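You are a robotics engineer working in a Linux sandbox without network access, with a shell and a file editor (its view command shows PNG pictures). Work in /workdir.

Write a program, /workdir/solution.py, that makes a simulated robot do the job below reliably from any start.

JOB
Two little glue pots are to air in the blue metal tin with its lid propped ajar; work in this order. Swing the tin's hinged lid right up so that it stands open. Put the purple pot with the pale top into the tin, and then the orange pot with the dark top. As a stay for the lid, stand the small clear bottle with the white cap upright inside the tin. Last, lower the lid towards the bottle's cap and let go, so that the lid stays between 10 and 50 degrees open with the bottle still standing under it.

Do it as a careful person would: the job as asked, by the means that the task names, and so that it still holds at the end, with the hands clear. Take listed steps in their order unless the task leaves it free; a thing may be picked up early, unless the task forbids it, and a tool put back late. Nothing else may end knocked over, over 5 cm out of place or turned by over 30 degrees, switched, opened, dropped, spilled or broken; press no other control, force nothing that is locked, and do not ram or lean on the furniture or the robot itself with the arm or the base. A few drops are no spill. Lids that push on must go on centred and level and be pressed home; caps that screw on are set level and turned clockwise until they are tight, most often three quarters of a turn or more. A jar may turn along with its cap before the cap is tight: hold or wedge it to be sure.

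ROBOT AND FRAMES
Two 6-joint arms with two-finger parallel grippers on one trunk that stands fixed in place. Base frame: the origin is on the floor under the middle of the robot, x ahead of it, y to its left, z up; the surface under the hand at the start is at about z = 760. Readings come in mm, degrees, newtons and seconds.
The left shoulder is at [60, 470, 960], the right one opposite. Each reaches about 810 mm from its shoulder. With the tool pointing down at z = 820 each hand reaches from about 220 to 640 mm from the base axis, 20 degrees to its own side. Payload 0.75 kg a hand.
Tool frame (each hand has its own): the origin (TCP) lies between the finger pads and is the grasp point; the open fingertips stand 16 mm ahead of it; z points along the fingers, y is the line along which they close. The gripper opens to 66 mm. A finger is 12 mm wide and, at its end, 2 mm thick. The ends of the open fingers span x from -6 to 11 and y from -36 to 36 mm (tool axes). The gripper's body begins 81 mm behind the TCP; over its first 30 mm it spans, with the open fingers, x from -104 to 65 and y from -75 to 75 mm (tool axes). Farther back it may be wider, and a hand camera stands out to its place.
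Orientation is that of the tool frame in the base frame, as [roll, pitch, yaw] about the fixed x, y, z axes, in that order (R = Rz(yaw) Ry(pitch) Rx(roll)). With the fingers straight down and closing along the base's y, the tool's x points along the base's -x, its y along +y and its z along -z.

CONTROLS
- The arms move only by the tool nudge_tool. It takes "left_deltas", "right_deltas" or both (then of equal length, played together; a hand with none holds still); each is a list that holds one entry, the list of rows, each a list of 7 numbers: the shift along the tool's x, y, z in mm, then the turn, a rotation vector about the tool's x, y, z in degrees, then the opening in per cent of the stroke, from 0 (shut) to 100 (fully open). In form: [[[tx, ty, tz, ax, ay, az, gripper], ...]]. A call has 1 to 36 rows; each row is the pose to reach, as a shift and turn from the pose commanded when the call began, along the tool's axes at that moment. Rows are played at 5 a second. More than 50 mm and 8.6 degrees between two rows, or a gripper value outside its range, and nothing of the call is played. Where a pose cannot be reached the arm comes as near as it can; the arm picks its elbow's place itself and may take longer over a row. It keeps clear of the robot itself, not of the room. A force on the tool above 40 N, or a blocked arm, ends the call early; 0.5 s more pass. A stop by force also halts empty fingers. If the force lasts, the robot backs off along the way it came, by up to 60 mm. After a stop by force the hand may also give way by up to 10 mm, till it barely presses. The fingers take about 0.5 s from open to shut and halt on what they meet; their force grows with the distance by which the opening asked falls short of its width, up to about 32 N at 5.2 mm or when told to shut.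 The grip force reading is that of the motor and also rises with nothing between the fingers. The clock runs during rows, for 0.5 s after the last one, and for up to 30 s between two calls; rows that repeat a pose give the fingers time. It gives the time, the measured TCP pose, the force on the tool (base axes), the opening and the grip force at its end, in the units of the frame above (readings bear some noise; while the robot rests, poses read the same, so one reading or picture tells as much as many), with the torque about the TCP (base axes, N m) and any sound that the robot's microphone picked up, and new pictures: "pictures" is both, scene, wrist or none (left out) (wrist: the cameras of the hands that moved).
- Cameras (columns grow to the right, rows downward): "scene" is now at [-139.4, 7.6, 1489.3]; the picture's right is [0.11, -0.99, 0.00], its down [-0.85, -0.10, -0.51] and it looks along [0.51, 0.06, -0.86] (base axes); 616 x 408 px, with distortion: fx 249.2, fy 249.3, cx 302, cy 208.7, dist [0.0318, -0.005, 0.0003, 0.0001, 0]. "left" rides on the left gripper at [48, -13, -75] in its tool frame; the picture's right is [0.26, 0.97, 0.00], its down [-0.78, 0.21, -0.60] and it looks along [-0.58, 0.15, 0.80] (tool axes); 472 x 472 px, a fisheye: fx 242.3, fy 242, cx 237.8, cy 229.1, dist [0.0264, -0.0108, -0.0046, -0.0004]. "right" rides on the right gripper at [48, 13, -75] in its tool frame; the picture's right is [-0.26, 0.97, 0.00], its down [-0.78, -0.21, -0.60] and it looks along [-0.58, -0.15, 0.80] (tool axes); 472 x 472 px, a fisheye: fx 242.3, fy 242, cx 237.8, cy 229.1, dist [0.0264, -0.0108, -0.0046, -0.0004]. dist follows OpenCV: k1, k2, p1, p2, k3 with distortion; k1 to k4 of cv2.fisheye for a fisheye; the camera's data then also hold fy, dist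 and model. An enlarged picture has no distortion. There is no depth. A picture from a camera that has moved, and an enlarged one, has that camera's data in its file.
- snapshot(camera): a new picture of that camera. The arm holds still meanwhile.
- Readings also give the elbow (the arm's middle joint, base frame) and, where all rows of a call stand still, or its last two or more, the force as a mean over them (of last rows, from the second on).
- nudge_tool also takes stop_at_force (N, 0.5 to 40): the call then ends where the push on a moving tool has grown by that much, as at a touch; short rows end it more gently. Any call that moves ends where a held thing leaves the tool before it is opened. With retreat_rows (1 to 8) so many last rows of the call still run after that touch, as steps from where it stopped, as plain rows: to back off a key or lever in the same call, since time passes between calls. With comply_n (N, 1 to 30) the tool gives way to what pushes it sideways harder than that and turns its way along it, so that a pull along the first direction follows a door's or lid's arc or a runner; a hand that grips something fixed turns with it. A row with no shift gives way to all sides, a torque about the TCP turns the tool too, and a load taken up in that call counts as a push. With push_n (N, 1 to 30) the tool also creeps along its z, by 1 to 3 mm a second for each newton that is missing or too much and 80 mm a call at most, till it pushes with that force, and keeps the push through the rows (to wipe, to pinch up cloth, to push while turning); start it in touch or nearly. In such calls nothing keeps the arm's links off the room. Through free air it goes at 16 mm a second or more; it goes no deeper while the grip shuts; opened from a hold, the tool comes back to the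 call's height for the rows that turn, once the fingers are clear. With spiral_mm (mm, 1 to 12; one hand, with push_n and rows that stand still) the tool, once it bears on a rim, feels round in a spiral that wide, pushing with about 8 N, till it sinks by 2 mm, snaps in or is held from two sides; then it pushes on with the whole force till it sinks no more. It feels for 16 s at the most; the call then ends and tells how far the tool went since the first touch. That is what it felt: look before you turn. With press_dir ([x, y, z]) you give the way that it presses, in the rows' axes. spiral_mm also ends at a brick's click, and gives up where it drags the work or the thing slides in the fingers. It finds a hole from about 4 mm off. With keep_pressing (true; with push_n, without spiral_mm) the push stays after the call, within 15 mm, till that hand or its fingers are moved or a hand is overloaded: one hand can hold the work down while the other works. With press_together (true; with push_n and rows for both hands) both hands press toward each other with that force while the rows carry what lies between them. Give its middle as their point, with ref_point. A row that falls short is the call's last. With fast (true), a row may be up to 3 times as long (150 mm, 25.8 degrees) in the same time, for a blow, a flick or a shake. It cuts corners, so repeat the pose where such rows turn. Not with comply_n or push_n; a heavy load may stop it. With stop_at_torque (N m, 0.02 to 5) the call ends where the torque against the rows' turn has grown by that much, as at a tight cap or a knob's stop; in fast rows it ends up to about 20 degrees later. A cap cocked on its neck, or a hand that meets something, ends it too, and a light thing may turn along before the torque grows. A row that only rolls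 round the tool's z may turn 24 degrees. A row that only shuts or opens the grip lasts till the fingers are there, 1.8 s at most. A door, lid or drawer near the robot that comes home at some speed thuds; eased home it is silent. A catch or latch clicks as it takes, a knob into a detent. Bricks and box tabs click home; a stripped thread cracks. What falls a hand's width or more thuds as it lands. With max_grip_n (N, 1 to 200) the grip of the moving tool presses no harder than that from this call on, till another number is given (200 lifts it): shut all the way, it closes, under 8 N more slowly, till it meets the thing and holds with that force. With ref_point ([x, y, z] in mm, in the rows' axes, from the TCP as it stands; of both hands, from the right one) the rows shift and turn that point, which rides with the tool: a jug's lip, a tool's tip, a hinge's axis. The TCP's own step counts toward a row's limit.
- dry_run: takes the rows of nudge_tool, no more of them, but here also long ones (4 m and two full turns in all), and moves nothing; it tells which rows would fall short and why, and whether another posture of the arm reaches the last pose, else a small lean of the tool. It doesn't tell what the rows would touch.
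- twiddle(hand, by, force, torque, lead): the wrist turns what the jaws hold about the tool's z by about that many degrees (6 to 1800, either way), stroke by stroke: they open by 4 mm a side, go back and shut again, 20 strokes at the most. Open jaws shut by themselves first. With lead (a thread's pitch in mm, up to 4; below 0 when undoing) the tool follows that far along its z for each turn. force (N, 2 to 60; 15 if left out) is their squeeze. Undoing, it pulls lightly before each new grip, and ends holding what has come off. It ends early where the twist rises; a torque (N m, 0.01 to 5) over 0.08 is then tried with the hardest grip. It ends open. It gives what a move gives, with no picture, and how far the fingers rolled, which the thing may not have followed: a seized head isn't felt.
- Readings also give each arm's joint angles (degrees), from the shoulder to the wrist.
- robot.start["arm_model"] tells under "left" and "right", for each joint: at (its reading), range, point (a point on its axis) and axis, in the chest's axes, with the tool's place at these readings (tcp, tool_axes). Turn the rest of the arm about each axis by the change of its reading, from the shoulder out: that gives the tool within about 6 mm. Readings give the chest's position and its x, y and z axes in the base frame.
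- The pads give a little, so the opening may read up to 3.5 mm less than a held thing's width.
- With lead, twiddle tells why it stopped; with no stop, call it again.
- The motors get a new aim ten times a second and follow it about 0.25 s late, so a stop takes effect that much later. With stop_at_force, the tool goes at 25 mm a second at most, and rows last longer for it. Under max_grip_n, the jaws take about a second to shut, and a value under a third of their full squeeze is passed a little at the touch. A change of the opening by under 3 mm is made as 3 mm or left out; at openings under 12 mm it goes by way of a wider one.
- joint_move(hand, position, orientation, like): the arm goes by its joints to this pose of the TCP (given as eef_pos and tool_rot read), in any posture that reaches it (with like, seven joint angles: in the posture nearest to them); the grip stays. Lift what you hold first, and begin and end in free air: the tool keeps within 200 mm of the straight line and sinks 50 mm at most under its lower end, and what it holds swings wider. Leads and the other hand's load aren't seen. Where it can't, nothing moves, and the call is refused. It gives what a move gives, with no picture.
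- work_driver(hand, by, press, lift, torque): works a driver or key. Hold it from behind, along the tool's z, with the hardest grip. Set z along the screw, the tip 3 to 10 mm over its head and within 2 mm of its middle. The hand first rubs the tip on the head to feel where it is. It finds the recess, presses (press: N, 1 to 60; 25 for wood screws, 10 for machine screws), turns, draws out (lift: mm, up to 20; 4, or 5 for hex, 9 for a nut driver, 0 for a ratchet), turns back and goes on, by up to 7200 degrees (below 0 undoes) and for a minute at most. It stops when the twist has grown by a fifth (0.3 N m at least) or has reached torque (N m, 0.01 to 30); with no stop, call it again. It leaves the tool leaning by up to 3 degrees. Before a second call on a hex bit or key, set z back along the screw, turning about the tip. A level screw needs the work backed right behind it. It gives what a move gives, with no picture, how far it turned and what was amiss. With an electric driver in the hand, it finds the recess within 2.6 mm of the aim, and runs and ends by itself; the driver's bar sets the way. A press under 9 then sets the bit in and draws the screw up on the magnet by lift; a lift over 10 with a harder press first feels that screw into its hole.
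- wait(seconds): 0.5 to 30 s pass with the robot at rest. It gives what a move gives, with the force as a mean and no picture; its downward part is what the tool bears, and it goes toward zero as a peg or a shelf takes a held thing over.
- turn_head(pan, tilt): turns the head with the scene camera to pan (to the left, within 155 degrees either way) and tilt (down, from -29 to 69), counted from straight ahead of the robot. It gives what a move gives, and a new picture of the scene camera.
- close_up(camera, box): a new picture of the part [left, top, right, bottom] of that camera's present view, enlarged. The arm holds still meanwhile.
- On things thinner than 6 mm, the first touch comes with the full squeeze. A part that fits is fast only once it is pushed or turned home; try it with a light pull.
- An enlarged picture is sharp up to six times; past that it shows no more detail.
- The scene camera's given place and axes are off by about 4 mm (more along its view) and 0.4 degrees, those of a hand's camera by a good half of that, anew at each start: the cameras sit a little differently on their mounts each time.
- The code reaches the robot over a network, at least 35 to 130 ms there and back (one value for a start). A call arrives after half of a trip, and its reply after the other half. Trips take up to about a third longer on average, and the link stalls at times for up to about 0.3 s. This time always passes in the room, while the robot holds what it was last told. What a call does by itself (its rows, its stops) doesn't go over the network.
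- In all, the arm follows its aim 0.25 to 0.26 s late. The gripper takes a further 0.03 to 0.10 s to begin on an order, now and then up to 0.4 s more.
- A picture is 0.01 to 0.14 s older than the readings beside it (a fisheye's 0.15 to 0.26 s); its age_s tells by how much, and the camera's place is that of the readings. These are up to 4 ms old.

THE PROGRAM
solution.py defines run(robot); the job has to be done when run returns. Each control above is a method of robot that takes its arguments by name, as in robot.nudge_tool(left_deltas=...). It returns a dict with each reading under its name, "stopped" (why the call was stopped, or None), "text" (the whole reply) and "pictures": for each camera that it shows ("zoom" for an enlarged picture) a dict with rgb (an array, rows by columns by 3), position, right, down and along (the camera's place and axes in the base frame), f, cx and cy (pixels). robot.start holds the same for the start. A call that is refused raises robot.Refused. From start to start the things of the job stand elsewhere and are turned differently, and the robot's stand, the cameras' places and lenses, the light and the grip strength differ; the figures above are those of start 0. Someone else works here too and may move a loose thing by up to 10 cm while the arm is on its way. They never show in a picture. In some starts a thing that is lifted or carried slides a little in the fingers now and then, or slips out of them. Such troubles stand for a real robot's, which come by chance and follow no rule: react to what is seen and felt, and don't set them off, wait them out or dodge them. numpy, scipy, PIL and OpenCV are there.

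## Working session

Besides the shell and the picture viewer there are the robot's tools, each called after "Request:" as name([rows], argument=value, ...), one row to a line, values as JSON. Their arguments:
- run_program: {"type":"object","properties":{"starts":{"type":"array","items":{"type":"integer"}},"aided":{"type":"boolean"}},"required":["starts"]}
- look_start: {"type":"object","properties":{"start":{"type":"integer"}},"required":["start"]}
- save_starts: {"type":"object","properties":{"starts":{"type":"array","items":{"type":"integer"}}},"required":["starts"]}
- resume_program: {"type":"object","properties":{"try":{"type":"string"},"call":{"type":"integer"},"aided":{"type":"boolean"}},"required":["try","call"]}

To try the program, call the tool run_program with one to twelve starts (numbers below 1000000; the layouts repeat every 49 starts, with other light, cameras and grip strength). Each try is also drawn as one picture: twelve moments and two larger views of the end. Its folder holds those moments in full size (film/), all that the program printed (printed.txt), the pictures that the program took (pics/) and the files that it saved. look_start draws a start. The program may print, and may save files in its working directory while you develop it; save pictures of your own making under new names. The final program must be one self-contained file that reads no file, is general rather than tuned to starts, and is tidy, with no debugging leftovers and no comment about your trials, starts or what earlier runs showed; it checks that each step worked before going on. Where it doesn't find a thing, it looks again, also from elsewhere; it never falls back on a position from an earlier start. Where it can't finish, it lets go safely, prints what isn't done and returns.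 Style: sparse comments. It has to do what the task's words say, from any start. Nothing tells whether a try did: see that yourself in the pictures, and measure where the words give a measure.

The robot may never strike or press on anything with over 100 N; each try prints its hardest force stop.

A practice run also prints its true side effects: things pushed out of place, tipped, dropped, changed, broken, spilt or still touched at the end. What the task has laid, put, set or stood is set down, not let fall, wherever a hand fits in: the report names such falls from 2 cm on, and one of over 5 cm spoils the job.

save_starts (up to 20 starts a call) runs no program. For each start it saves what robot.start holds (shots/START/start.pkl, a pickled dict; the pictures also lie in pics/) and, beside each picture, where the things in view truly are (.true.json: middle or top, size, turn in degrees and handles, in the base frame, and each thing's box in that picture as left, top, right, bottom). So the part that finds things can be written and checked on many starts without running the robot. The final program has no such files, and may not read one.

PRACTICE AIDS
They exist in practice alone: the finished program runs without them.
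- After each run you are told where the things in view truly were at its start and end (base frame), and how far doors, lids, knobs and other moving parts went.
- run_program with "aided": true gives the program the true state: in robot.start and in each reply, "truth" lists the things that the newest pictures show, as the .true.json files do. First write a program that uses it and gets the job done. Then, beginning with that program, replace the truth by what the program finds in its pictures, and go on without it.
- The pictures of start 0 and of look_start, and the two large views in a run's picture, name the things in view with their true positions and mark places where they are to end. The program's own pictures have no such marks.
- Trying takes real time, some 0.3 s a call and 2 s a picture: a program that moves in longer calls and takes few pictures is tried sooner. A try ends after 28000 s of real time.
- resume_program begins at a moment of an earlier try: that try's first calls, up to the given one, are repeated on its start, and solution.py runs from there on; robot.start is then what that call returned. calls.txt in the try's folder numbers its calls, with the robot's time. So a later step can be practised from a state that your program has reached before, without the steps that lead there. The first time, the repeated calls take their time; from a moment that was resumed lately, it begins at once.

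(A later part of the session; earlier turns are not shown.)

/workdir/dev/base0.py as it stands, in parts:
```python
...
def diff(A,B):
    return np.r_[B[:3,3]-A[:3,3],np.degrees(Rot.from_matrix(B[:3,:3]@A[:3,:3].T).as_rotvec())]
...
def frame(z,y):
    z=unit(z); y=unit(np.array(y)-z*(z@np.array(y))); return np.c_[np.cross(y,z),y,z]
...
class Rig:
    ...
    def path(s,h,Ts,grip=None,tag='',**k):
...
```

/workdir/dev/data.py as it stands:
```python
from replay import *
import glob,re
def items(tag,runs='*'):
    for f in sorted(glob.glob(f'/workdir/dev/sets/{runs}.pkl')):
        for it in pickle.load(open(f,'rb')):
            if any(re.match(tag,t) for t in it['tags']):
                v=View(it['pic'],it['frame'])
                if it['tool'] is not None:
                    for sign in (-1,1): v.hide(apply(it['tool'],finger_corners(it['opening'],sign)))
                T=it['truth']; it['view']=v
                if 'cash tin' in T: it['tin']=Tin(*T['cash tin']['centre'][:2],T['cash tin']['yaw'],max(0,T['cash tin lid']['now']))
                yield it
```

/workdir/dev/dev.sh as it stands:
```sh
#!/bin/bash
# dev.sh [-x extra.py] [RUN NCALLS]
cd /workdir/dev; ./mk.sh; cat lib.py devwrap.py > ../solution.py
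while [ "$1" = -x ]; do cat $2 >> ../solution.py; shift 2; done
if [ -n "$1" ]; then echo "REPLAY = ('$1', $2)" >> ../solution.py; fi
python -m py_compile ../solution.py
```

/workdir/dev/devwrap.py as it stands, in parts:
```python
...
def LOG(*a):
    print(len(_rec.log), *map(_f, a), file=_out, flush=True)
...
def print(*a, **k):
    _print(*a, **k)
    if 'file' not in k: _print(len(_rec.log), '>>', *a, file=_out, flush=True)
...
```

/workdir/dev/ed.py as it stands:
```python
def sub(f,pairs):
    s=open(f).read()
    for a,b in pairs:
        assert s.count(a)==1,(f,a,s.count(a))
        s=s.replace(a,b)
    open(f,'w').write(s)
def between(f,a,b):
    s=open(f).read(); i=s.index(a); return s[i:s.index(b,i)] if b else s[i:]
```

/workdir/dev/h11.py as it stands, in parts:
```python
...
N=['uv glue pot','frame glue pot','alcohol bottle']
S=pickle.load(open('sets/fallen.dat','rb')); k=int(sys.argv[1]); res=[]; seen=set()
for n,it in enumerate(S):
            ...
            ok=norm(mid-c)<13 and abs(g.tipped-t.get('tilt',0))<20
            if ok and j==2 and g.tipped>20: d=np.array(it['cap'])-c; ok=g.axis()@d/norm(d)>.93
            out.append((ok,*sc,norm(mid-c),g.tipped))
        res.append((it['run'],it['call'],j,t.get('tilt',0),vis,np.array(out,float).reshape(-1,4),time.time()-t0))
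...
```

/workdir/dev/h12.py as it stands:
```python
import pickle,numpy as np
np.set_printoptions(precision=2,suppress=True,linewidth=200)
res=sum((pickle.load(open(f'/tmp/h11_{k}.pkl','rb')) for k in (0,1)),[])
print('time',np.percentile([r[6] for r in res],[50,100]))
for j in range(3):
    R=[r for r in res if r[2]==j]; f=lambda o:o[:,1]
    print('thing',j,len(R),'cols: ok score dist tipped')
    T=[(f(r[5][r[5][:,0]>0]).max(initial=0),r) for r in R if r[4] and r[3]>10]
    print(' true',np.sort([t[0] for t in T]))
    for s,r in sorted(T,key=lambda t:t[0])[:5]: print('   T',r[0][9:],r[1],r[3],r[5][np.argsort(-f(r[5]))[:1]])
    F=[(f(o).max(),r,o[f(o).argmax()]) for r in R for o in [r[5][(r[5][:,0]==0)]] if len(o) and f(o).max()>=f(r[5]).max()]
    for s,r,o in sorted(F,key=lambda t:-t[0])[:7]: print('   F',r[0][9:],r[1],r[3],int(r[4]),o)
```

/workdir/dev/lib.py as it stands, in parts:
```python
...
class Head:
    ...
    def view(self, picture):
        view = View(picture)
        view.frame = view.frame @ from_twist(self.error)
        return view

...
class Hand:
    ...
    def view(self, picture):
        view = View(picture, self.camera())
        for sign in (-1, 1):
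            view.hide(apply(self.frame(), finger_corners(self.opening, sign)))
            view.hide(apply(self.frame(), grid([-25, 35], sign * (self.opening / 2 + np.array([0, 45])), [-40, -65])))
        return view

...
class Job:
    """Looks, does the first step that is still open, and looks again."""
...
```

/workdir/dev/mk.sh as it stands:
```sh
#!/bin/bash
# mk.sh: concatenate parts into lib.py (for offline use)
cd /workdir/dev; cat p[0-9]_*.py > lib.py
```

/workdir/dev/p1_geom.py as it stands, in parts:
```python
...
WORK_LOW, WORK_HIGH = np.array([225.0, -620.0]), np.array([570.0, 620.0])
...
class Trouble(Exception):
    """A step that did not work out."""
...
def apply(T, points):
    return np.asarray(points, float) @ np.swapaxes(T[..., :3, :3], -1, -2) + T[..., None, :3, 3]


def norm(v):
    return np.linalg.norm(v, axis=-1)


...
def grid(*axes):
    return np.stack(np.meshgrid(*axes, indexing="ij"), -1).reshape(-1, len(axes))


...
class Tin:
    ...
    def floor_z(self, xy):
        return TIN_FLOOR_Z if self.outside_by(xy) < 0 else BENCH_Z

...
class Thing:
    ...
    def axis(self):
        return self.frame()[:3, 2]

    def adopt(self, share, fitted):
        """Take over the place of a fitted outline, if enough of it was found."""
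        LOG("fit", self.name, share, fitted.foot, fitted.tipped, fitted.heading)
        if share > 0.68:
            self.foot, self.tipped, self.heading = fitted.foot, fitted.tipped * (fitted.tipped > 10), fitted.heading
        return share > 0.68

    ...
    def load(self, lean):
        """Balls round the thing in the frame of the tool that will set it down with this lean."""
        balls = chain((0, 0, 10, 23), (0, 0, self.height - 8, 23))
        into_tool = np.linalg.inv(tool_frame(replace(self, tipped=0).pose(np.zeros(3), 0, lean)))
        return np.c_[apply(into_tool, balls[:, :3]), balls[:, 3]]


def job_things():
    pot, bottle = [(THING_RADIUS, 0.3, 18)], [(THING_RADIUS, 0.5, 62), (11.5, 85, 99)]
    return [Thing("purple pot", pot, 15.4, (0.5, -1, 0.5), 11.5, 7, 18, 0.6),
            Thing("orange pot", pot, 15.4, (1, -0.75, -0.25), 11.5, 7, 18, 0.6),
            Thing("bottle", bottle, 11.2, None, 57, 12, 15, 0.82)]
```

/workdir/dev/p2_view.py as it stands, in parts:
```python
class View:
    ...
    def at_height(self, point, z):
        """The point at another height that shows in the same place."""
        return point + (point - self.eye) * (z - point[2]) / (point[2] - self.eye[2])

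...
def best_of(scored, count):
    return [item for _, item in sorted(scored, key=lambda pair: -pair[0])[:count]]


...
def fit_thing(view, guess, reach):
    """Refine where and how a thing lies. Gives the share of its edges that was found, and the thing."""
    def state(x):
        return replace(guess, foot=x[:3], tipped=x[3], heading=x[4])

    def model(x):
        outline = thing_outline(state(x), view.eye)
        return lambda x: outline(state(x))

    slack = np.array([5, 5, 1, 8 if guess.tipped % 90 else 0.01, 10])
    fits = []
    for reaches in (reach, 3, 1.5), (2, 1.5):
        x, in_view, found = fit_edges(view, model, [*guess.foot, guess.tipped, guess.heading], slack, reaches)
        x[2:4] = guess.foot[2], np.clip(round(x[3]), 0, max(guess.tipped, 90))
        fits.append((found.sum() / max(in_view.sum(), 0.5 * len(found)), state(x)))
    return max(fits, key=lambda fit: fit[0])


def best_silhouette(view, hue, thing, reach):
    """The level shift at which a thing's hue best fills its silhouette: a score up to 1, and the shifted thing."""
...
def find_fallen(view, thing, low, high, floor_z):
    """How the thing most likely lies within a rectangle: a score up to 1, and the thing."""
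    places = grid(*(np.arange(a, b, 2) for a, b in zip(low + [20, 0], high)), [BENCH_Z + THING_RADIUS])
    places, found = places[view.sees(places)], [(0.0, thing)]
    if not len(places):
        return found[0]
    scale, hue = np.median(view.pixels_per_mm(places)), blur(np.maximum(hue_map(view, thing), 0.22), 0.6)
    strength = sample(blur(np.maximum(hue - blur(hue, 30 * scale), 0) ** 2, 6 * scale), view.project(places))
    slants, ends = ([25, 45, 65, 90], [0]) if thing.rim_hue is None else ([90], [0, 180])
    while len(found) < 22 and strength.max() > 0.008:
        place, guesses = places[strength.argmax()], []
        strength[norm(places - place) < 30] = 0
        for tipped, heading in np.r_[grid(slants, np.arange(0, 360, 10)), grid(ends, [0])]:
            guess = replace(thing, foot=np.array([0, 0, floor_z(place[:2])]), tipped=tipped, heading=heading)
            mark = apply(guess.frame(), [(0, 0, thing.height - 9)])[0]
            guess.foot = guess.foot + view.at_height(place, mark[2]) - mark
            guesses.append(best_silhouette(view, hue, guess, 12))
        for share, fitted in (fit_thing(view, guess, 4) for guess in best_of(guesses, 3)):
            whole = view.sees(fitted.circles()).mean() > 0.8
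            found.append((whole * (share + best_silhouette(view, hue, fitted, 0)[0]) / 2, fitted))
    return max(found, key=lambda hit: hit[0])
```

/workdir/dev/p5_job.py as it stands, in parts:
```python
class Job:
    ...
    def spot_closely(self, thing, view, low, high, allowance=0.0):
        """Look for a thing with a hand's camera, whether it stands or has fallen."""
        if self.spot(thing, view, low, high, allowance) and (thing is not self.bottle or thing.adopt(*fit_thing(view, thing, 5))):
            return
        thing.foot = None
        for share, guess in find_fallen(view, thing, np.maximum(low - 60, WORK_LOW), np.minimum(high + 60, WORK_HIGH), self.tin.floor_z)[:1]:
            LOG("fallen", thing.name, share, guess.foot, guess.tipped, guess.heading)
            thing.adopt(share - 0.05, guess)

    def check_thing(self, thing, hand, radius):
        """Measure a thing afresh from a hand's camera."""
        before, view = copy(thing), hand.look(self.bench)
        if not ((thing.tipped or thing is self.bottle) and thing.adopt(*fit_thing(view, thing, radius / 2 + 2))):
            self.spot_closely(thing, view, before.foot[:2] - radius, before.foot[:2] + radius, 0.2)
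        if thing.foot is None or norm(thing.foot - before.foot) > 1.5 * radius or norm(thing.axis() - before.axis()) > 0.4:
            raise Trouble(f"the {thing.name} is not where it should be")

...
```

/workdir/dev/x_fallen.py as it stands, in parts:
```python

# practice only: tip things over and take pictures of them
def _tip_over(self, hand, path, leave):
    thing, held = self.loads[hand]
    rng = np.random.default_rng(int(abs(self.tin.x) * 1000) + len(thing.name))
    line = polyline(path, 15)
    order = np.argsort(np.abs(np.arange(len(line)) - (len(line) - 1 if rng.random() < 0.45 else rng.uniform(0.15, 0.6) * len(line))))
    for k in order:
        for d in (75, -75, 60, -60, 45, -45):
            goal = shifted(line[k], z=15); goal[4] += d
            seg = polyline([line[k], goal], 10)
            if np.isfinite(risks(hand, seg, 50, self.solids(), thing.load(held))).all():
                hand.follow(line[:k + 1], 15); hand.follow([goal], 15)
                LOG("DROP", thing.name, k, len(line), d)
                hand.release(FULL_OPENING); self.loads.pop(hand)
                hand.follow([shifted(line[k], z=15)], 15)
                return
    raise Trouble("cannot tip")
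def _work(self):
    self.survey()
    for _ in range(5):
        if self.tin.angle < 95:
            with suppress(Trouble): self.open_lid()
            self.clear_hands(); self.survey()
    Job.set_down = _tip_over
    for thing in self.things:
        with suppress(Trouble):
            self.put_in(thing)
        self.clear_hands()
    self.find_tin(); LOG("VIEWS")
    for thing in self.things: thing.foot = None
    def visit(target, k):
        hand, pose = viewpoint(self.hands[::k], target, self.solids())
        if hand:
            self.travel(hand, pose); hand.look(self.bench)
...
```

```bash
cd /workdir/dev; python - <<'E'
from ed import *
old=between('p2_view.py','    slants, ends = (','        for share, fitted in (fit_thing')
new='''    slants, ends = ([25, 45, 65, 90], [0]) if thing.rim_hue is None else ([90], [0, 180])

    def laid(place, tipped, heading):
        guess = replace(thing, foot=np.array([0, 0, floor_z(place[:2])]), tipped=tipped, heading=heading)
        mark = apply(guess.frame(), [(0, 0, thing.height - 9)])[0]
        return best_silhouette(view, hue, replace(guess, foot=guess.foot + view.at_height(place, mark[2]) - mark), 12)

    while len(found) < 28 and strength.max() > 0.008:
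        place = places[strength.argmax()]
        strength[norm(places - place) < 30] = 0
        guesses = best_of([laid(place, *way) for way in grid(slants, np.arange(0, 360, 10))], 3)
        guesses += best_of([laid(place, end, 0) for end in ends], 1)
'''
sub('p2_view.py',[(old,new),("for guess in best_of(guesses, 3)):","for guess in guesses):")])
old=between('p5_job.py','        for share, guess in find_fallen','    def check_thing')
sub('p5_job.py',[(old,'''        score, guess = find_fallen(view, thing, np.maximum(low - 60, WORK_LOW), np.minimum(high + 60, WORK_HIGH), self.tin.floor_z)
        LOG("fallen", thing.name, score, guess.foot, guess.tipped, guess.heading)
        thing.adopt(score - 0.16, guess)

''')])
s=open('h11.py').read()
s=s.replace("S=pickle.load(open('sets/fallen.dat','rb'));","S=(it for f in sorted(glob.glob('sets/020_*.pkl')) for it in pickle.load(open(f,'rb')) if it['cam']!='scene' and it['opening']>45 and any(t.get('tilt',0)>10 for t in it['truth'].values()));")
s=s.replace("            if ok and j==2 and g.tipped>20: d=np.array(it['cap'])-c; ok=g.axis()@d/norm(d)>.93\n","")
open('h11.py','w').write(s)
E
./mk.sh; export OMP_NUM_THREADS=1 OPENBLAS_NUM_THREADS=1; time (python h11.py 0 & python h11.py 1; wait); python h12.py
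```

```text
time [0.72 4.08]
thing 0 133 cols: ok score dist tipped
 true [0.   0.89 0.95 0.95 0.98 0.98 0.98 0.98]
   T 228 147 180 [[ 0.    0.81  9.17 90.  ]]
   T 228 147 180 [[  1.     0.89   1.79 180.  ]]
   T 226 133 180 [[  1.     0.95   4.01 180.  ]]
   T 226 133 180 [[  1.     0.95   4.01 180.  ]]
   T 228 112 180 [[  1.     0.98   0.92 180.  ]]
   F 228 147 180 1 [ 0.    0.81  9.17 90.  ]
   F 223 142 99 0 [  0.     0.77 810.87  90.  ]
   F 223 142 99 0 [  0.     0.77 810.87  90.  ]
   F 226 124 180 0 [  0.     0.75 386.23  90.  ]
   F 226 124 180 0 [  0.     0.75 386.23  90.  ]
   F 205 106 90 0 [  0.     0.71 490.62  90.  ]
   F 226 139 180 0 [  0.     0.67 370.77  90.  ]
thing 1 133 cols: ok score dist tipped
 true [0.66 0.75 0.89 0.92 0.94 0.97 0.98 1.   1.  ]
   T 213 177 90 [[ 1.    0.66  1.58 90.  ]]
   T 213 141 90 [[ 1.    0.75  3.24 90.  ]]
   T 213 175 90 [[ 1.    0.89  2.88 90.  ]]
   T 213 183 90 [[ 1.    0.92  2.09 90.  ]]
   T 215 155 180 [[  1.     0.94   4.27 180.  ]]
   F 223 142 180 0 [  0.     0.76 359.85  90.  ]
   F 219 250 180 0 [  0.     0.75 147.54  90.  ]
   F 226 124 0 0 [  0.     0.71 231.92  90.  ]
   F 226 124 0 0 [  0.     0.71 231.92  90.  ]
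   F 215 109 0 1 [ 0.    0.65 13.08 90.  ]
   F 217 126 0 0 [  0.     0.62 520.55  90.  ]
   F 217 149 0 1 [ 0.    0.62 10.28 90.  ]
thing 2 133 cols: ok score dist tipped
 true [0.   0.   0.8  0.8  0.87 0.87 0.89 0.89 0.94 0.94 0.95 0.95 0.96 0.96 0.96 0.96 0.97 0.98 0.99 0.99]
   T 213 154 90 [[ 0.    0.61 58.75 45.  ]]
   T 215 150 90 [[  0.     0.56 798.38  64.  ]]
   T 223 133 90 [[ 1.    0.8   5.39 90.  ]]
   T 223 133 90 [[ 1.    0.8   5.39 90.  ]]
   T 217 159 90 [[ 1.    0.87  0.96 90.  ]]
   F 226 116 79 0 [  0.     0.82 350.05  65.  ]
   F 226 116 79 0 [  0.     0.82 350.05  65.  ]
   F 217 134 90 0 [  0.     0.76 205.65  69.  ]
   F 219 223 90 0 [ 0.    0.74 50.14 44.  ]
   F 219 180 90 0 [ 0.    0.74 46.1  30.  ]
   F 228 103 0 1 [  0.     0.72 165.81  90.  ]
   F 228 103 0 1 [  0.     0.72 165.81  90.  ]Traceback (most recent call last):
  File "/workdir/dev/h11.py", line 15, in <module>
    f=[find_fallen(v,th,np.maximum(v.eye[:2]-220,WORK_LOW),np.minimum(v.eye[:2]+220,WORK_HIGH),tin.floor_z)]; f=[x for x in f if x[0]>0]
       ~~~~~~~~~~~^^^^^^^^^^^^^^^^^^^^^^^^^^^^^^^^^^^^^^^^^^^^^^^^^^^^^^^^^^^^^^^^^^^^^^^^^^^^^^^^^^^^^^^^^
  File "/workdir/dev/lib.py", line 759, in find_fallen
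    for share, fitted in (fit_thing(view, guess, 4) for guess in guesses):
                         ^^^^^^^^^^^^^^^^^^^^^^^^^^^^^^^^^^^^^^^^^^^^^^^^
  File "/workdir/dev/lib.py", line 759, in <genexpr>
    for share, fitted in (fit_thing(view, guess, 4) for guess in guesses):
                          ~~~~~~~~~^^^^^^^^^^^^^^^^
  File "/workdir/dev/lib.py", line 712, in fit_thing
    x, in_view, found = fit_edges(view, model, [*guess.foot, guess.tipped, guess.heading], slack, reaches)
                        ~~~~~~~~~^^^^^^^^^^^^^^^^^^^^^^^^^^^^^^^^^^^^^^^^^^^^^^^^^^^^^^^^^^^^^^^^^^^^^^^^^
  File "/workdir/dev/lib.py", line 452, in fit_edges
    strength = norm(sum(sample(image, probes + side + across) - sample(image, probes + side - across)
                    ~~~~~~~~~~~~~~~~~~~~~~~~~~~~~~~~~~~~~~~~~~~~~~~~~~~~~~~~~~~~~~~~~~~~~~~~~~~~~~~~~
                        for side in np.multiply.outer([-2, 0, 2], across[..., ::-1] * [1, -1]))
                        ~~~~~~~~~~~~~~~~~~~~~~~~~~~~~~~~~~~~~~~~~~~~~~~~~~~~~~~~~~~~~~~~~~~~~~~
                    .reshape(*steps.shape, -1)) / 3
                    ~~~~~~~~^^^^^^^^^^^^^^^^^^
ValueError: cannot reshape array of size 0 into shape (0,9,newaxis)

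real	4m30.575s
user	5m5.431s
sys	0m1.294s
```

```bash
cd /workdir/dev; python - <<'E'
from ed import *
sub('p2_view.py',[(".reshape(*steps.shape, -1)) / 3",".reshape(*steps.shape, image.shape[2])) / 3"),("max(in_view.sum(), 0.5 * len(found))","max(in_view.sum(), 0.5 * len(found), 1)")])
s=open('x_fallen.py').read()
s=s[:s.index('def _work')].replace("tip things over and take pictures of them","tip one thing over once, to exercise the recovery")
s=s.replace("def _tip_over(self, hand, path, leave):\n    thing, held = self.loads[hand]\n","""_sd, _done = Job.set_down, []
def _tip_over(self, hand, path, leave):
    thing, held = self.loads[hand]
    if _done or thing.name != _WHICH(self): return _sd(self, hand, path, leave)
    _done.append(1)
""").replace("                return\n","                raise Trouble('tipped')\n").replace("0.45 else","0.35 else").replace("rng.uniform(0.15, 0.6)","rng.uniform(0.0, 0.5)")
s+="""Job.set_down = _tip_over
def _WHICH(job): return ['purple pot', 'bottle', 'orange pot', 'bottle'][int(abs(job.hands[0].mount[0, 3]) * 1000) % 4]
"""
open('x_tip.py','w').write(s)
E
./dev.sh -x x_tip.py; python - <<'E'
import sys; sys.path.insert(0,'/workdir/dev')
from data import *
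it=next(items('wrist tin','021_start230')); v=it['view']; b=job_things()[2]; b.foot=v.eye-[0,0,70]
print(fit_thing(v,b,4)[0])
E
cat x_tip.py
```

```text
0.0

# practice only: tip one thing over once, to exercise the recovery
_sd, _done = Job.set_down, []
def _tip_over(self, hand, path, leave):
    thing, held = self.loads[hand]
    if _done or thing.name != _WHICH(self): return _sd(self, hand, path, leave)
    _done.append(1)
    rng = np.random.default_rng(int(abs(self.tin.x) * 1000) + len(thing.name))
    line = polyline(path, 15)
    order = np.argsort(np.abs(np.arange(len(line)) - (len(line) - 1 if rng.random() < 0.35 else rng.uniform(0.0, 0.5) * len(line))))
    for k in order:
        for d in (75, -75, 60, -60, 45, -45):
            goal = shifted(line[k], z=15); goal[4] += d
            seg = polyline([line[k], goal], 10)
            if np.isfinite(risks(hand, seg, 50, self.solids(), thing.load(held))).all():
                hand.follow(line[:k + 1], 15); hand.follow([goal], 15)
                LOG("DROP", thing.name, k, len(line), d)
                hand.release(FULL_OPENING); self.loads.pop(hand)
                hand.follow([shifted(line[k], z=15)], 15)
                raise Trouble('tipped')
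    raise Trouble("cannot tip")
Job.set_down = _tip_over
def _WHICH(job): return ['purple pot', 'bottle', 'orange pot', 'bottle'][int(abs(job.hands[0].mount[0, 3]) * 1000) % 4]
```

Request:
run_program(starts=[239,240,241,242,243,244,245,246], aided=true)

```text
start 239: the program ran to its end; ended at 492 s after 209 calls; force stops 0; side effects: none; picture: runs/022_start239/film.png
truly, at the start (base frame, mm): cash tin lid middle [445.0, -109.0, 832.0], turned to -0.0 degrees (shut 0.0, open 105.0); uv glue pot middle [375.0, -330.0, 769.0], turned 177.0 degrees; cash tin middle [445.0, -108.0, 795.0], turned 18.0 degrees; frame glue pot middle [368.0, -394.0, 769.0], turned -103.0 degrees; alcohol bottle middle [421.0, 130.0, 808.0], turned -106.0 degrees; uv curing lamp plug middle [565.0, 520.0, 802.0], turned 90.0 degrees; wireless charging pad plug middle [565.0, 370.0, 802.0], turned 90.0 degrees; steel screw dish middle [550.0, -400.0, 767.0], turned 90.0 degrees; opening pick middle [402.0, 650.0, 760.0], turned 90.0 degrees; nylon spudger middle [330.0, 650.0, 762.0], turned 90.0 degrees; uv curing lamp cord middle [637.0, 484.0, 778.0]; ultrasonic bath plug middle [565.0, 710.0, 802.0], turned 90.0 degrees; opening pick middle [402.0, 710.0, 760.0], turned 90.0 degrees; screen heating plate plug middle [565.0, 220.0, 802.0], turned 90.0 degrees; lid middle [421.0, 130.0, 852.0], turned -106.0 degrees; wireless charging pad cord middle [638.0, 334.0, 778.0]
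truly, at the end (base frame, mm): cash tin lid middle [486.0, -40.0, 868.0], turned to 24.0 degrees (shut 0.0, open 105.0); uv glue pot middle [430.0, -82.0, 773.0], turned 148.0 degrees; cash tin middle [488.0, -47.0, 795.0], turned 17.0 degrees; frame glue pot middle [431.0, -23.0, 773.0], turned -119.0 degrees; alcohol bottle middle [488.0, -45.0, 812.0], turned -33.0 degrees; nylon spudger middle [330.0, 650.0, 762.0], turned 90.0 degrees; opening pick middle [402.0, 650.0, 760.0], turned 90.0 degrees; uv curing lamp plug middle [565.0, 520.0, 802.0], turned 90.0 degrees; opening pick middle [402.0, 710.0, 760.0], turned 90.0 degrees; wireless charging pad plug middle [565.0, 370.0, 802.0], turned 90.0 degrees; steel screw dish middle [550.0, -400.0, 767.0], turned 90.0 degrees; ultrasonic bath plug middle [565.0, 710.0, 802.0], turned 90.0 degrees
truly, parts that move: cash tin lid turns from 0 (shut) to 105 (open) degrees: -0 at the start, -0 to 105 on the way, 24 at the end; parts box lid turns from 0 (shut) to 150 (open) degrees: -0 at the start, -0 to -0 on the way, -0 at the end; purple tweezers leg turns from 0 (shut) to 1 (open) degrees: -0 at the start, -0 to -0 on the way, -0 at the end; black swivel cap turns from 0 (shut) to 360 (open) degrees: -2.8 at the start, -2.8 to -2.8 on the way, -2.8 at the end; blower bulb slides from 0 (shut) to 14 (open) mm: -0 at the start, -0 to -0 on the way, -0 at the end; steel tweezers leg turns from 0 (shut) to 1 (open) degrees: -0 at the start, -0 to -0 on the way, -0 at the end
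Trying to open the lid: tipped.
Trying to open the lid: the tin is not where it was.
Trying to put the bottle into the tin: the bottle is not where it should be.
Done: the lid rests on the bottle, 24 degrees open.

start 240: the program ran to its end; ended at 905 s after 324 calls; force stops 0; side effects: cash tin was pushed out of place; frame glue pot was dropped, not set down; frame glue pot was let fall 7 cm into its place; picture: runs/022_start240/film.png
truly, at the start (base frame, mm): cash tin lid middle [421.0, -67.0, 832.0], turned to -0.0 degrees (shut 0.0, open 105.0); uv glue pot middle [331.0, -249.0, 769.0], turned 108.0 degrees; cash tin middle [420.0, -66.0, 795.0], turned 56.0 degrees; frame glue pot middle [344.0, -331.0, 769.0], turned 23.0 degrees; alcohol bottle middle [397.0, 137.0, 808.0], turned -157.0 degrees; lid middle [397.0, 137.0, 852.0], turned -157.0 degrees; screen heating plate plug middle [565.0, 220.0, 802.0], turned 90.0 degrees
truly, at the end (base frame, mm): cash tin lid middle [394.0, -25.0, 916.0], turned to 105.0 degrees (shut 0.0, open 105.0); uv glue pot middle [470.0, -106.0, 773.0], turned 78.0 degrees; cash tin middle [484.0, -90.0, 795.0], turned 54.0 degrees; frame glue pot middle [419.0, -242.0, 769.0], turned -110.0 degrees; alcohol bottle middle [397.0, 137.0, 808.0], turned -157.0 degrees; nylon spudger middle [330.0, 650.0, 762.0], turned 90.0 degrees; opening pick middle [402.0, 650.0, 760.0], turned 90.0 degrees; uv curing lamp plug middle [565.0, 520.0, 802.0], turned 90.0 degrees; opening pick middle [402.0, 710.0, 760.0], turned 90.0 degrees; wireless charging pad plug middle [565.0, 370.0, 802.0], turned 90.0 degrees; steel screw dish middle [550.0, -400.0, 767.0], turned 90.0 degrees; ultrasonic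 bath plug middle [565.0, 710.0, 802.0], turned 90.0 degrees
truly, parts that move: cash tin lid turns from 0 (shut) to 105 (open) degrees: -0 at the start, -0 to 105 on the way, 105 at the end; parts box lid turns from 0 (shut) to 150 (open) degrees: -0 at the start, -0 to -0 on the way, -0 at the end; blower bulb slides from 0 (shut) to 14 (open) mm: -0 at the start, -0 to -0 on the way, -0 at the end; purple tweezers leg turns from 0 (shut) to 1 (open) degrees: -0 at the start, -0 to -0 on the way, -0 at the end; steel tweezers leg turns from 0 (shut) to 1 (open) degrees: -0 at the start, -0 to -0 on the way, -0 at the end; black swivel cap turns from 0 (shut) to 360 (open) degrees: -2.8 at the start, -2.8 to -2.8 on the way, -2.8 at the end; parts box latch turns from 0 (shut) to 80 (open) degrees: -0 at the start, -0 to -0 on the way, -0 at the end; curing lamp lid turns from 0 (shut) to 105 (open) degrees: -0 at the start, -0 to -0 on the way, -0 at the end
Trying to open the lid: the tin is not where it was.
Trying to put the orange pot into the tin: tipped.
Trying to put the orange pot into the tin: the orange pot was not found.
Trying to put the orange pot into the tin: the orange pot was not found.
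Trying to put the orange pot into the tin: the orange pot was not found.
Trying to put the orange pot into the tin: the orange pot was not found.
Trying to put the orange pot into the tin: the orange pot was not found.
Trying to put the orange pot into the tin: the orange pot was not found.
Trying to put the orange pot into the tin: the orange pot was not found.
Not done: put the orange pot into the tin; put the bottle into the tin; lower the lid onto the bottle.

start 241: the program ran to its end; ended at 468 s after 212 calls; force stops 0; side effects: cash tin was pushed out of place; picture: runs/022_start241/film.png
truly, at the start (base frame, mm): cash tin lid middle [455.0, -107.0, 832.0], turned to -0.0 degrees (shut 0.0, open 105.0); uv glue pot middle [360.0, -291.0, 769.0], turned -151.0 degrees; cash tin middle [454.0, -106.0, 795.0], turned 63.0 degrees; frame glue pot middle [360.0, -360.0, 769.0], turned 32.0 degrees; alcohol bottle middle [408.0, 111.0, 808.0], turned 173.0 degrees; lid middle [408.0, 111.0, 852.0], turned 173.0 degrees; screen heating plate plug middle [565.0, 220.0, 802.0], turned 90.0 degrees
truly, at the end (base frame, mm): cash tin lid middle [476.0, -54.0, 862.0], turned to 19.8 degrees (shut 0.0, open 105.0); uv glue pot middle [479.0, -52.0, 773.0], turned -145.0 degrees; cash tin middle [480.0, -56.0, 795.0], turned 61.0 degrees; frame glue pot middle [435.0, -133.0, 773.0], turned 48.0 degrees; alcohol bottle middle [473.0, -100.0, 812.0], turned 151.0 degrees; nylon spudger middle [330.0, 650.0, 762.0], turned 90.0 degrees; opening pick middle [402.0, 650.0, 760.0], turned 90.0 degrees; uv curing lamp plug middle [565.0, 520.0, 802.0], turned 90.0 degrees; opening pick middle [402.0, 710.0, 760.0], turned 90.0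 degrees; wireless charging pad plug middle [565.0, 370.0, 802.0], turned 90.0 degrees; steel screw dish middle [550.0, -400.0, 767.0], turned 90.0 degrees; ultrasonic bath plug middle [565.0, 710.0, 802.0], turned 90.0 degrees
truly, parts that move: cash tin lid turns from 0 (shut) to 105 (open) degrees: -0 at the start, -0 to 105 on the way, 19.8 at the end; parts box lid turns from 0 (shut) to 150 (open) degrees: -0 at the start, -0 to -0 on the way, -0 at the end; blower bulb slides from 0 (shut) to 14 (open) mm: -0 at the start, -0 to -0 on the way, -0 at the end; steel tweezers leg turns from 0 (shut) to 1 (open) degrees: -0 at the start, -0 to -0 on the way, -0 at the end; purple tweezers leg turns from 0 (shut) to 1 (open) degrees: -0 at the start, -0 to -0 on the way, -0 at the end; black swivel cap turns from 0 (shut) to 360 (open) degrees: -2.8 at the start, -2.8 to -2.8 on the way, -2.8 at the end; green swivel cap turns from 0 (shut) to 360 (open) degrees: -2.9 at the start, -2.9 to -2.9 on the way, -2.9 at the end
Trying to open the lid: the tin is not where it was.
Trying to put the purple pot into the tin: the right hand has lost its hold.
Trying to lower the lid onto the bottle: the left hand has lost its hold.
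Done: the lid rests on the bottle, 19 degrees open.

start 242: the program ran to its end; ended at 328 s after 155 calls; force stops 0; side effects: none; picture: runs/022_start242/film.png
truly, at the start (base frame, mm): cash tin lid middle [439.0, -37.0, 832.0], turned to -0.0 degrees (shut 0.0, open 105.0); uv glue pot middle [299.0, -257.0, 769.0], turned -72.0 degrees; cash tin middle [438.0, -37.0, 795.0], turned 97.0 degrees; frame glue pot middle [426.0, -250.0, 769.0], turned -45.0 degrees; alcohol bottle middle [414.0, 131.0, 808.0], turned -50.0 degrees; lid middle [414.0, 131.0, 852.0], turned -50.0 degrees
truly, at the end (base frame, mm): cash tin lid middle [433.0, -37.0, 868.0], turned to 23.8 degrees (shut 0.0, open 105.0); uv glue pot middle [441.0, -60.0, 773.0], turned -94.0 degrees; cash tin middle [439.0, -37.0, 795.0], turned 98.0 degrees; frame glue pot middle [464.0, -101.0, 773.0], turned -44.0 degrees; alcohol bottle middle [429.0, 28.0, 812.0], turned -49.0 degrees; nylon spudger middle [330.0, 650.0, 762.0], turned 90.0 degrees; opening pick middle [402.0, 650.0, 760.0], turned 90.0 degrees; uv curing lamp plug middle [565.0, 520.0, 802.0], turned 90.0 degrees; opening pick middle [402.0, 710.0, 760.0], turned 90.0 degrees; wireless charging pad plug middle [565.0, 370.0, 802.0], turned 90.0 degrees; steel screw dish middle [550.0, -400.0, 767.0], turned 90.0 degrees
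truly, parts that move: cash tin lid turns from 0 (shut) to 105 (open) degrees: -0 at the start, -0 to 105 on the way, 23.8 at the end; parts box lid turns from 0 (shut) to 150 (open) degrees: -0 at the start, -0 to -0 on the way, -0 at the end; blower bulb slides from 0 (shut) to 14 (open) mm: -0 at the start, -0 to -0 on the way, -0 at the end; purple tweezers leg turns from 0 (shut) to 1 (open) degrees: -0 at the start, -0 to -0 on the way, -0 at the end; steel tweezers leg turns from 0 (shut) to 1 (open) degrees: -0 at the start, -0 to -0 on the way, -0 at the end; black swivel cap turns from 0 (shut) to 360 (open) degrees: -2.8 at the start, -2.8 to -2.8 on the way, -2.8 at the end
Trying to put the purple pot into the tin: tipped.
Done: the lid rests on the bottle, 23 degrees open.

start 243: the program ran to its end; ended at 331 s after 133 calls; force stops 0; side effects: none; picture: runs/022_start243/film.png
truly, at the start (base frame, mm): cash tin lid middle [427.0, -134.0, 832.0], turned to -0.0 degrees (shut 0.0, open 105.0); uv glue pot middle [256.0, -274.0, 769.0], turned 176.0 degrees; cash tin middle [428.0, -134.0, 795.0], turned -80.0 degrees; frame glue pot middle [396.0, -433.0, 769.0], turned 57.0 degrees; alcohol bottle middle [411.0, 33.0, 808.0], turned -9.0 degrees; nylon spudger middle [330.0, 550.0, 762.0], turned 90.0 degrees; opening pick middle [402.0, 550.0, 760.0], turned 90.0 degrees; opening pick middle [402.0, 610.0, 760.0], turned 90.0 degrees; uv curing lamp plug middle [565.0, 420.0, 802.0], turned 90.0 degrees
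truly, at the end (base frame, mm): cash tin lid middle [537.0, -115.0, 916.0], turned to 105.0 degrees (shut 0.0, open 105.0); uv glue pot middle [411.0, -139.0, 773.0], turned -168.0 degrees; cash tin middle [428.0, -135.0, 795.0], turned -80.0 degrees; frame glue pot middle [435.0, -178.0, 773.0], turned 35.0 degrees; alcohol bottle middle [375.0, -154.0, 781.0], turned 13.0 degrees; nylon spudger middle [330.0, 550.0, 762.0], turned 90.0 degrees; opening pick middle [402.0, 550.0, 760.0], turned 90.0 degrees; opening pick middle [402.0, 610.0, 760.0], turned 90.0 degrees; uv curing lamp plug middle [565.0, 420.0, 802.0], turned 90.0 degrees; ultrasonic bath plug middle [565.0, 610.0, 802.0], turned 90.0 degrees; steel screw dish middle [550.0, -500.0, 767.0], turned 90.0 degrees; glue spreader middle [430.0, 760.0, 763.0], turned 90.0 degrees
truly, parts that move: cash tin lid turns from 0 (shut) to 105 (open) degrees: -0 at the start, -0 to 105 on the way, 105 at the end; parts box lid turns from 0 (shut) to 150 (open) degrees: -0 at the start, -0 to -0 on the way, -0 at the end; purple tweezers leg turns from 0 (shut) to 1 (open) degrees: -0 at the start, -0 to -0 on the way, -0 at the end; blower bulb slides from 0 (shut) to 14 (open) mm: -0 at the start, -0 to -0 on the way, -0 at the end
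Trying to put the bottle into the tin: tipped.
Trying to put the bottle into the tin: no hand can move the bottle.
Trying to put the bottle into the tin: no hand can move the bottle.
Trying to put the bottle into the tin: no hand can move the bottle.
Trying to put the bottle into the tin: no hand can move the bottle.
Trying to put the bottle into the tin: no hand can move the bottle.
Trying to put the bottle into the tin: no hand can move the bottle.
Trying to put the bottle into the tin: no hand can move the bottle.
Not done: put the bottle into the tin; lower the lid onto the bottle.

start 244: the program ran to its end; ended at 409 s after 154 calls; force stops 0; side effects: alcohol bottle was dropped, not set down; picture: runs/022_start244/film.png
truly, at the start (base frame, mm): cash tin lid middle [445.0, 187.0, 832.0], turned to -0.0 degrees (shut 0.0, open 105.0); uv glue pot middle [329.0, -69.0, 769.0], turned 115.0 degrees; cash tin middle [445.0, 188.0, 795.0], turned 19.0 degrees; frame glue pot middle [477.0, -102.0, 769.0], turned -22.0 degrees; alcohol bottle middle [398.0, 450.0, 808.0], turned 47.0 degrees; lid middle [398.0, 450.0, 852.0], turned 47.0 degrees
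truly, at the end (base frame, mm): cash tin lid middle [409.0, 294.0, 916.0], turned to 105.0 degrees (shut 0.0, open 105.0); uv glue pot middle [414.0, 140.0, 773.0], turned 98.0 degrees; cash tin middle [444.0, 189.0, 795.0], turned 18.0 degrees; frame glue pot middle [396.0, 195.0, 773.0], turned -45.0 degrees; alcohol bottle middle [364.0, 139.0, 781.0], turned 21.0 degrees; screen heating plate plug middle [565.0, 520.0, 802.0], turned 90.0 degrees; wireless charging pad plug middle [565.0, 670.0, 802.0], turned 90.0 degrees
truly, parts that move: cash tin lid turns from 0 (shut) to 105 (open) degrees: -0 at the start, -0 to 105 on the way, 105 at the end; parts box lid turns from 0 (shut) to 150 (open) degrees: -0 at the start, -0 to -0 on the way, -0 at the end; purple tweezers leg turns from 0 (shut) to 1 (open) degrees: -0 at the start, -0 to -0 on the way, -0 at the end; blower bulb slides from 0 (shut) to 14 (open) mm: -0 at the start, -0 to -0 on the way, -0 at the end; black swivel cap turns from 0 (shut) to 360 (open) degrees: -2.8 at the start, -2.8 to -2.8 on the way, -2.8 at the end
Trying to put the bottle into the tin: tipped.
Trying to put the bottle into the tin: no hand can move the bottle.
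Trying to put the bottle into the tin: no hand can move the bottle.
Trying to put the bottle into the tin: no hand can move the bottle.
Trying to put the bottle into the tin: no hand can move the bottle.
Trying to put the bottle into the tin: no hand can move the bottle.
Trying to put the bottle into the tin: no hand can move the bottle.
Trying to put the bottle into the tin: no hand can move the bottle.
Not done: put the bottle into the tin; lower the lid onto the bottle.

start 245: the program ran to its end; ended at 821 s after 293 calls; force stops 0; side effects: uv glue pot was dropped, not set down; uv glue pot was let fall 12 cm into its place; picture: runs/022_start245/film.png
truly, at the start (base frame, mm): cash tin lid middle [419.0, -85.0, 832.0], turned to -0.0 degrees (shut 0.0, open 105.0); uv glue pot middle [347.0, -239.0, 769.0], turned 94.0 degrees; cash tin middle [419.0, -84.0, 795.0], turned -14.0 degrees; frame glue pot middle [443.0, -317.0, 769.0], turned -2.0 degrees; alcohol bottle middle [384.0, 130.0, 808.0], turned -85.0 degrees; lid middle [384.0, 130.0, 852.0], turned -85.0 degrees
truly, at the end (base frame, mm): cash tin lid middle [447.0, 23.0, 916.0], turned to 105.0 degrees (shut 0.0, open 105.0); uv glue pot middle [293.0, -261.0, 769.0], turned 171.0 degrees; cash tin middle [419.0, -85.0, 795.0], turned -14.0 degrees; frame glue pot middle [443.0, -317.0, 769.0], turned -2.0 degrees; alcohol bottle middle [384.0, 130.0, 808.0], turned -85.0 degrees; nylon spudger middle [330.0, 650.0, 762.0], turned 90.0 degrees; opening pick middle [402.0, 650.0, 760.0], turned 90.0 degrees; uv curing lamp plug middle [565.0, 520.0, 802.0], turned 90.0 degrees; opening pick middle [402.0, 710.0, 760.0], turned 90.0 degrees; wireless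 charging pad plug middle [565.0, 370.0, 802.0], turned 90.0 degrees; steel screw dish middle [550.0, -400.0, 767.0], turned 90.0 degrees; ultrasonic bath plug middle [565.0, 710.0, 802.0], turned 90.0 degrees
truly, parts that move: cash tin lid turns from 0 (shut) to 105 (open) degrees: -0 at the start, -0 to 105 on the way, 105 at the end; parts box lid turns from 0 (shut) to 150 (open) degrees: -0 at the start, -0 to -0 on the way, -0 at the end; black swivel cap turns from 0 (shut) to 360 (open) degrees: -2.8 at the start, -2.8 to -2.8 on the way, -2.8 at the end; blower bulb slides from 0 (shut) to 14 (open) mm: -0 at the start, -0 to -0 on the way, -0 at the end; purple tweezers leg turns from 0 (shut) to 1 (open) degrees: -0 at the start, -0 to -0 on the way, -0 at the end; curing lamp lid turns from 0 (shut) to 105 (open) degrees: -0 at the start, -0 to -0 on the way, -0 at the end
Trying to put the purple pot into the tin: tipped.
Trying to put the purple pot into the tin: the purple pot was not found.
Trying to put the purple pot into the tin: the purple pot was not found.
Trying to put the purple pot into the tin: the purple pot was not found.
Trying to put the purple pot into the tin: the purple pot was not found.
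Trying to put the purple pot into the tin: the purple pot was not found.
Trying to put the purple pot into the tin: the purple pot was not found.
Trying to put the purple pot into the tin: the purple pot was not found.
Not done: put the purple pot into the tin; put the orange pot into the tin; put the bottle into the tin; lower the lid onto the bottle.

start 246: the program ran to its end; ended at 362 s after 141 calls; force stops 0; side effects: alcohol bottle was dropped, not set down; picture: runs/022_start246/film.png
truly, at the start (base frame, mm): cash tin lid middle [436.0, -55.0, 832.0], turned to -0.0 degrees (shut 0.0, open 105.0); uv glue pot middle [266.0, -225.0, 769.0], turned -143.0 degrees; cash tin middle [436.0, -54.0, 795.0], turned 5.0 degrees; frame glue pot middle [372.0, -346.0, 769.0], turned 94.0 degrees; alcohol bottle middle [402.0, 110.0, 808.0], turned 109.0 degrees; lid middle [402.0, 110.0, 852.0], turned 108.0 degrees; steel screw dish middle [550.0, -400.0, 767.0], turned 90.0 degrees; screen heating plate plug middle [565.0, 220.0, 802.0], turned 90.0 degrees
truly, at the end (base frame, mm): cash tin lid middle [426.0, 56.0, 916.0], turned to 105.0 degrees (shut 0.0, open 105.0); uv glue pot middle [452.0, -66.0, 773.0], turned -118.0 degrees; cash tin middle [436.0, -54.0, 795.0], turned 5.0 degrees; frame glue pot middle [483.0, -30.0, 773.0], turned 79.0 degrees; alcohol bottle middle [419.0, -58.0, 780.0], turned 176.0 degrees; nylon spudger middle [330.0, 650.0, 762.0], turned 90.0 degrees; opening pick middle [402.0, 650.0, 760.0], turned 90.0 degrees; uv curing lamp plug middle [565.0, 520.0, 802.0], turned 90.0 degrees; opening pick middle [402.0, 710.0, 760.0], turned 90.0 degrees; wireless charging pad plug middle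 [565.0, 370.0, 802.0], turned 90.0 degrees; steel screw dish middle [550.0, -400.0, 767.0], turned 90.0 degrees; ultrasonic bath plug middle [565.0, 710.0, 802.0], turned 90.0 degrees
truly, parts that move: cash tin lid turns from 0 (shut) to 105 (open) degrees: -0 at the start, -0 to 105 on the way, 105 at the end; parts box lid turns from 0 (shut) to 150 (open) degrees: -0 at the start, -0 to -0 on the way, -0 at the end; blower bulb slides from 0 (shut) to 14 (open) mm: -0 at the start, -0 to -0 on the way, -0 at the end; black swivel cap turns from 0 (shut) to 360 (open) degrees: -2.8 at the start, -2.8 to -2.8 on the way, -2.8 at the end; purple tweezers leg turns from 0 (shut) to 1 (open) degrees: -0 at the start, -0 to -0 on the way, -0 at the end; steel tweezers leg turns from 0 (shut) to 1 (open) degrees: -0 at the start, -0 to -0 on the way, -0 at the end
Trying to put the bottle into the tin: tipped.
Trying to put the bottle into the tin: the bottle is not where it should be.
Trying to put the bottle into the tin: no hand can move the bottle.
Trying to put the bottle into the tin: no hand can move the bottle.
Trying to put the bottle into the tin: no hand can move the bottle.
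Trying to put the bottle into the tin: no hand can move the bottle.
Trying to put the bottle into the tin: no hand can move the bottle.
Trying to put the bottle into the tin: no hand can move the bottle.
Not done: put the bottle into the tin; lower the lid onto the bottle.
```

```bash
cd /workdir; for s in 240 241; do echo == $s; grep "T cash tin \[\|swing\|>>\|NEXT" runs/022_start$s/log.txt | grep -v "not found\|NEXT put the orange" | cut -c1-120 | head -48; done
```

```text
== 240
1   T cash tin [420.0, -66.0, 795.0] 56.00 0
45 NEXT open the lid
45 swing right 1 -0.00 [0.] 3.02
46   T cash tin [489.0, -70.0, 795.0] 56.00 0
47 >> Trying to open the lid: the tin is not where it was.
54 NEXT open the lid
54 swing right -1 8.00 [-20.] 8.61
62   T cash tin [488.0, -90.0, 795.0] 55.00 0
63   T cash tin [488.0, -91.0, 795.0] 55.00 0
71 NEXT open the lid
71 swing right -1 8.00 [-12. -16. -20. -28. -40. -52. -68. -84.] 4.18
79   T cash tin [486.0, -90.0, 795.0] 54.00 0
80   T cash tin [484.0, -90.0, 795.0] 54.00 0
90 NEXT put the purple pot into the tin
122 >> Trying to put the orange pot into the tin: tipped.
324 >> Not done: put the orange pot into the tin; put the bottle into the tin; lower the lid onto the bottle.
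== 241
1   T cash tin [454.0, -106.0, 795.0] 63.00 0
45 NEXT open the lid
66 NEXT open the lid
66 swing right -1 0.00 [-12. -16. -20. -24. -28. -40. -52. -64.] 1.25
69   T cash tin [497.0, -45.0, 795.0] 62.00 0
70 >> Trying to open the lid: the tin is not where it was.
78 NEXT open the lid
78 swing right -1 8.00 [-36.] 15.00
85   T cash tin [496.0, -45.0, 795.0] 62.00 0
87   T cash tin [497.0, -44.0, 795.0] 63.00 0
88   T cash tin [482.0, -55.0, 795.0] 61.00 0
97 NEXT open the lid
97 swing right -1 8.00 [-28. -32. -36. -44. -52. -60. -72. -84.] 5.18
105   T cash tin [482.0, -56.0, 795.0] 61.00 0
106   T cash tin [481.0, -55.0, 795.0] 60.00 0
116 NEXT put the purple pot into the tin
124 >> Trying to put the purple pot into the tin: the right hand has lost its hold.
134 NEXT put the purple pot into the tin
174 NEXT put the bottle into the tin
196 NEXT lower the lid onto the bottle
196 swing left 1 4.00 [-52. -52. -52. -48. -52. -56. -56.] 4.17
203   T cash tin [480.0, -55.0, 795.0] 61.00 0
204   T cash tin [480.0, -56.0, 795.0] 61.00 0
204 >> Trying to lower the lid onto the bottle: the left hand has lost its hold.
212 >> Done: the lid rests on the bottle, 19 degrees open.
```

```bash
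cd /workdir; cat runs/022_start240/printed.txt | head -3; cat > dev/h13.py <<'E'
import glob,re,numpy as np,sys
for f in sorted(sum((glob.glob(f'/workdir/runs/{p}*/log.txt') for p in sys.argv[1:]),[])):
    P=np.array([[float(x) for x in m.groups()] for l in open(f) for m in [re.search(r'T cash tin \[(\S+), (\S+), \S+ (\S+)',l)] if m])
    if not len(P): continue
    d=np.linalg.norm(np.diff(P[:,:2],axis=0),axis=1)
    if len(d) and d.max()>35:
        k=d.argmax()+1; print(f.split('/')[-2],'moved %.0f'%d.max(),'drag after %.0f'%np.linalg.norm(P[-1,:2]-P[k,:2]),'from first %.0f'%np.linalg.norm(P[-1,:2]-P[0,:2]),P[0],P[k])
E
python dev/h13.py 013 014 016 018 019 020 021 022
```

```text
Trying to open the lid: the tin is not where it was.
Trying to put the orange pot into the tin: tipped.
Trying to put the orange pot into the tin: the orange pot was not found.
013_start3 moved 63 drag after 22 from first 85 [428. -89. -96.] [365. -91. -96.]
019_start209 moved 67 drag after 4 from first 70 [452. -57. -36.] [ 421. -116.  -33.]
020_start215 moved 62 drag after 7 from first 69 [451. -57.  13.] [410. -10.  13.]
020_start219 moved 97 drag after 9 from first 104 [423. -24. -10.] [365.  54. -10.]
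020_start228 moved 58 drag after 15 from first 74 [ 429. -184.  165.] [ 422. -242.  165.]
022_start239 moved 63 drag after 12 from first 75 [ 445. -108.   18.] [482. -57.  18.]
022_start240 moved 69 drag after 21 from first 68 [420. -66.  56.] [489. -70.  56.]
022_start241 moved 75 drag after 20 from first 56 [ 454. -106.   63.] [497. -45.  62.]
```

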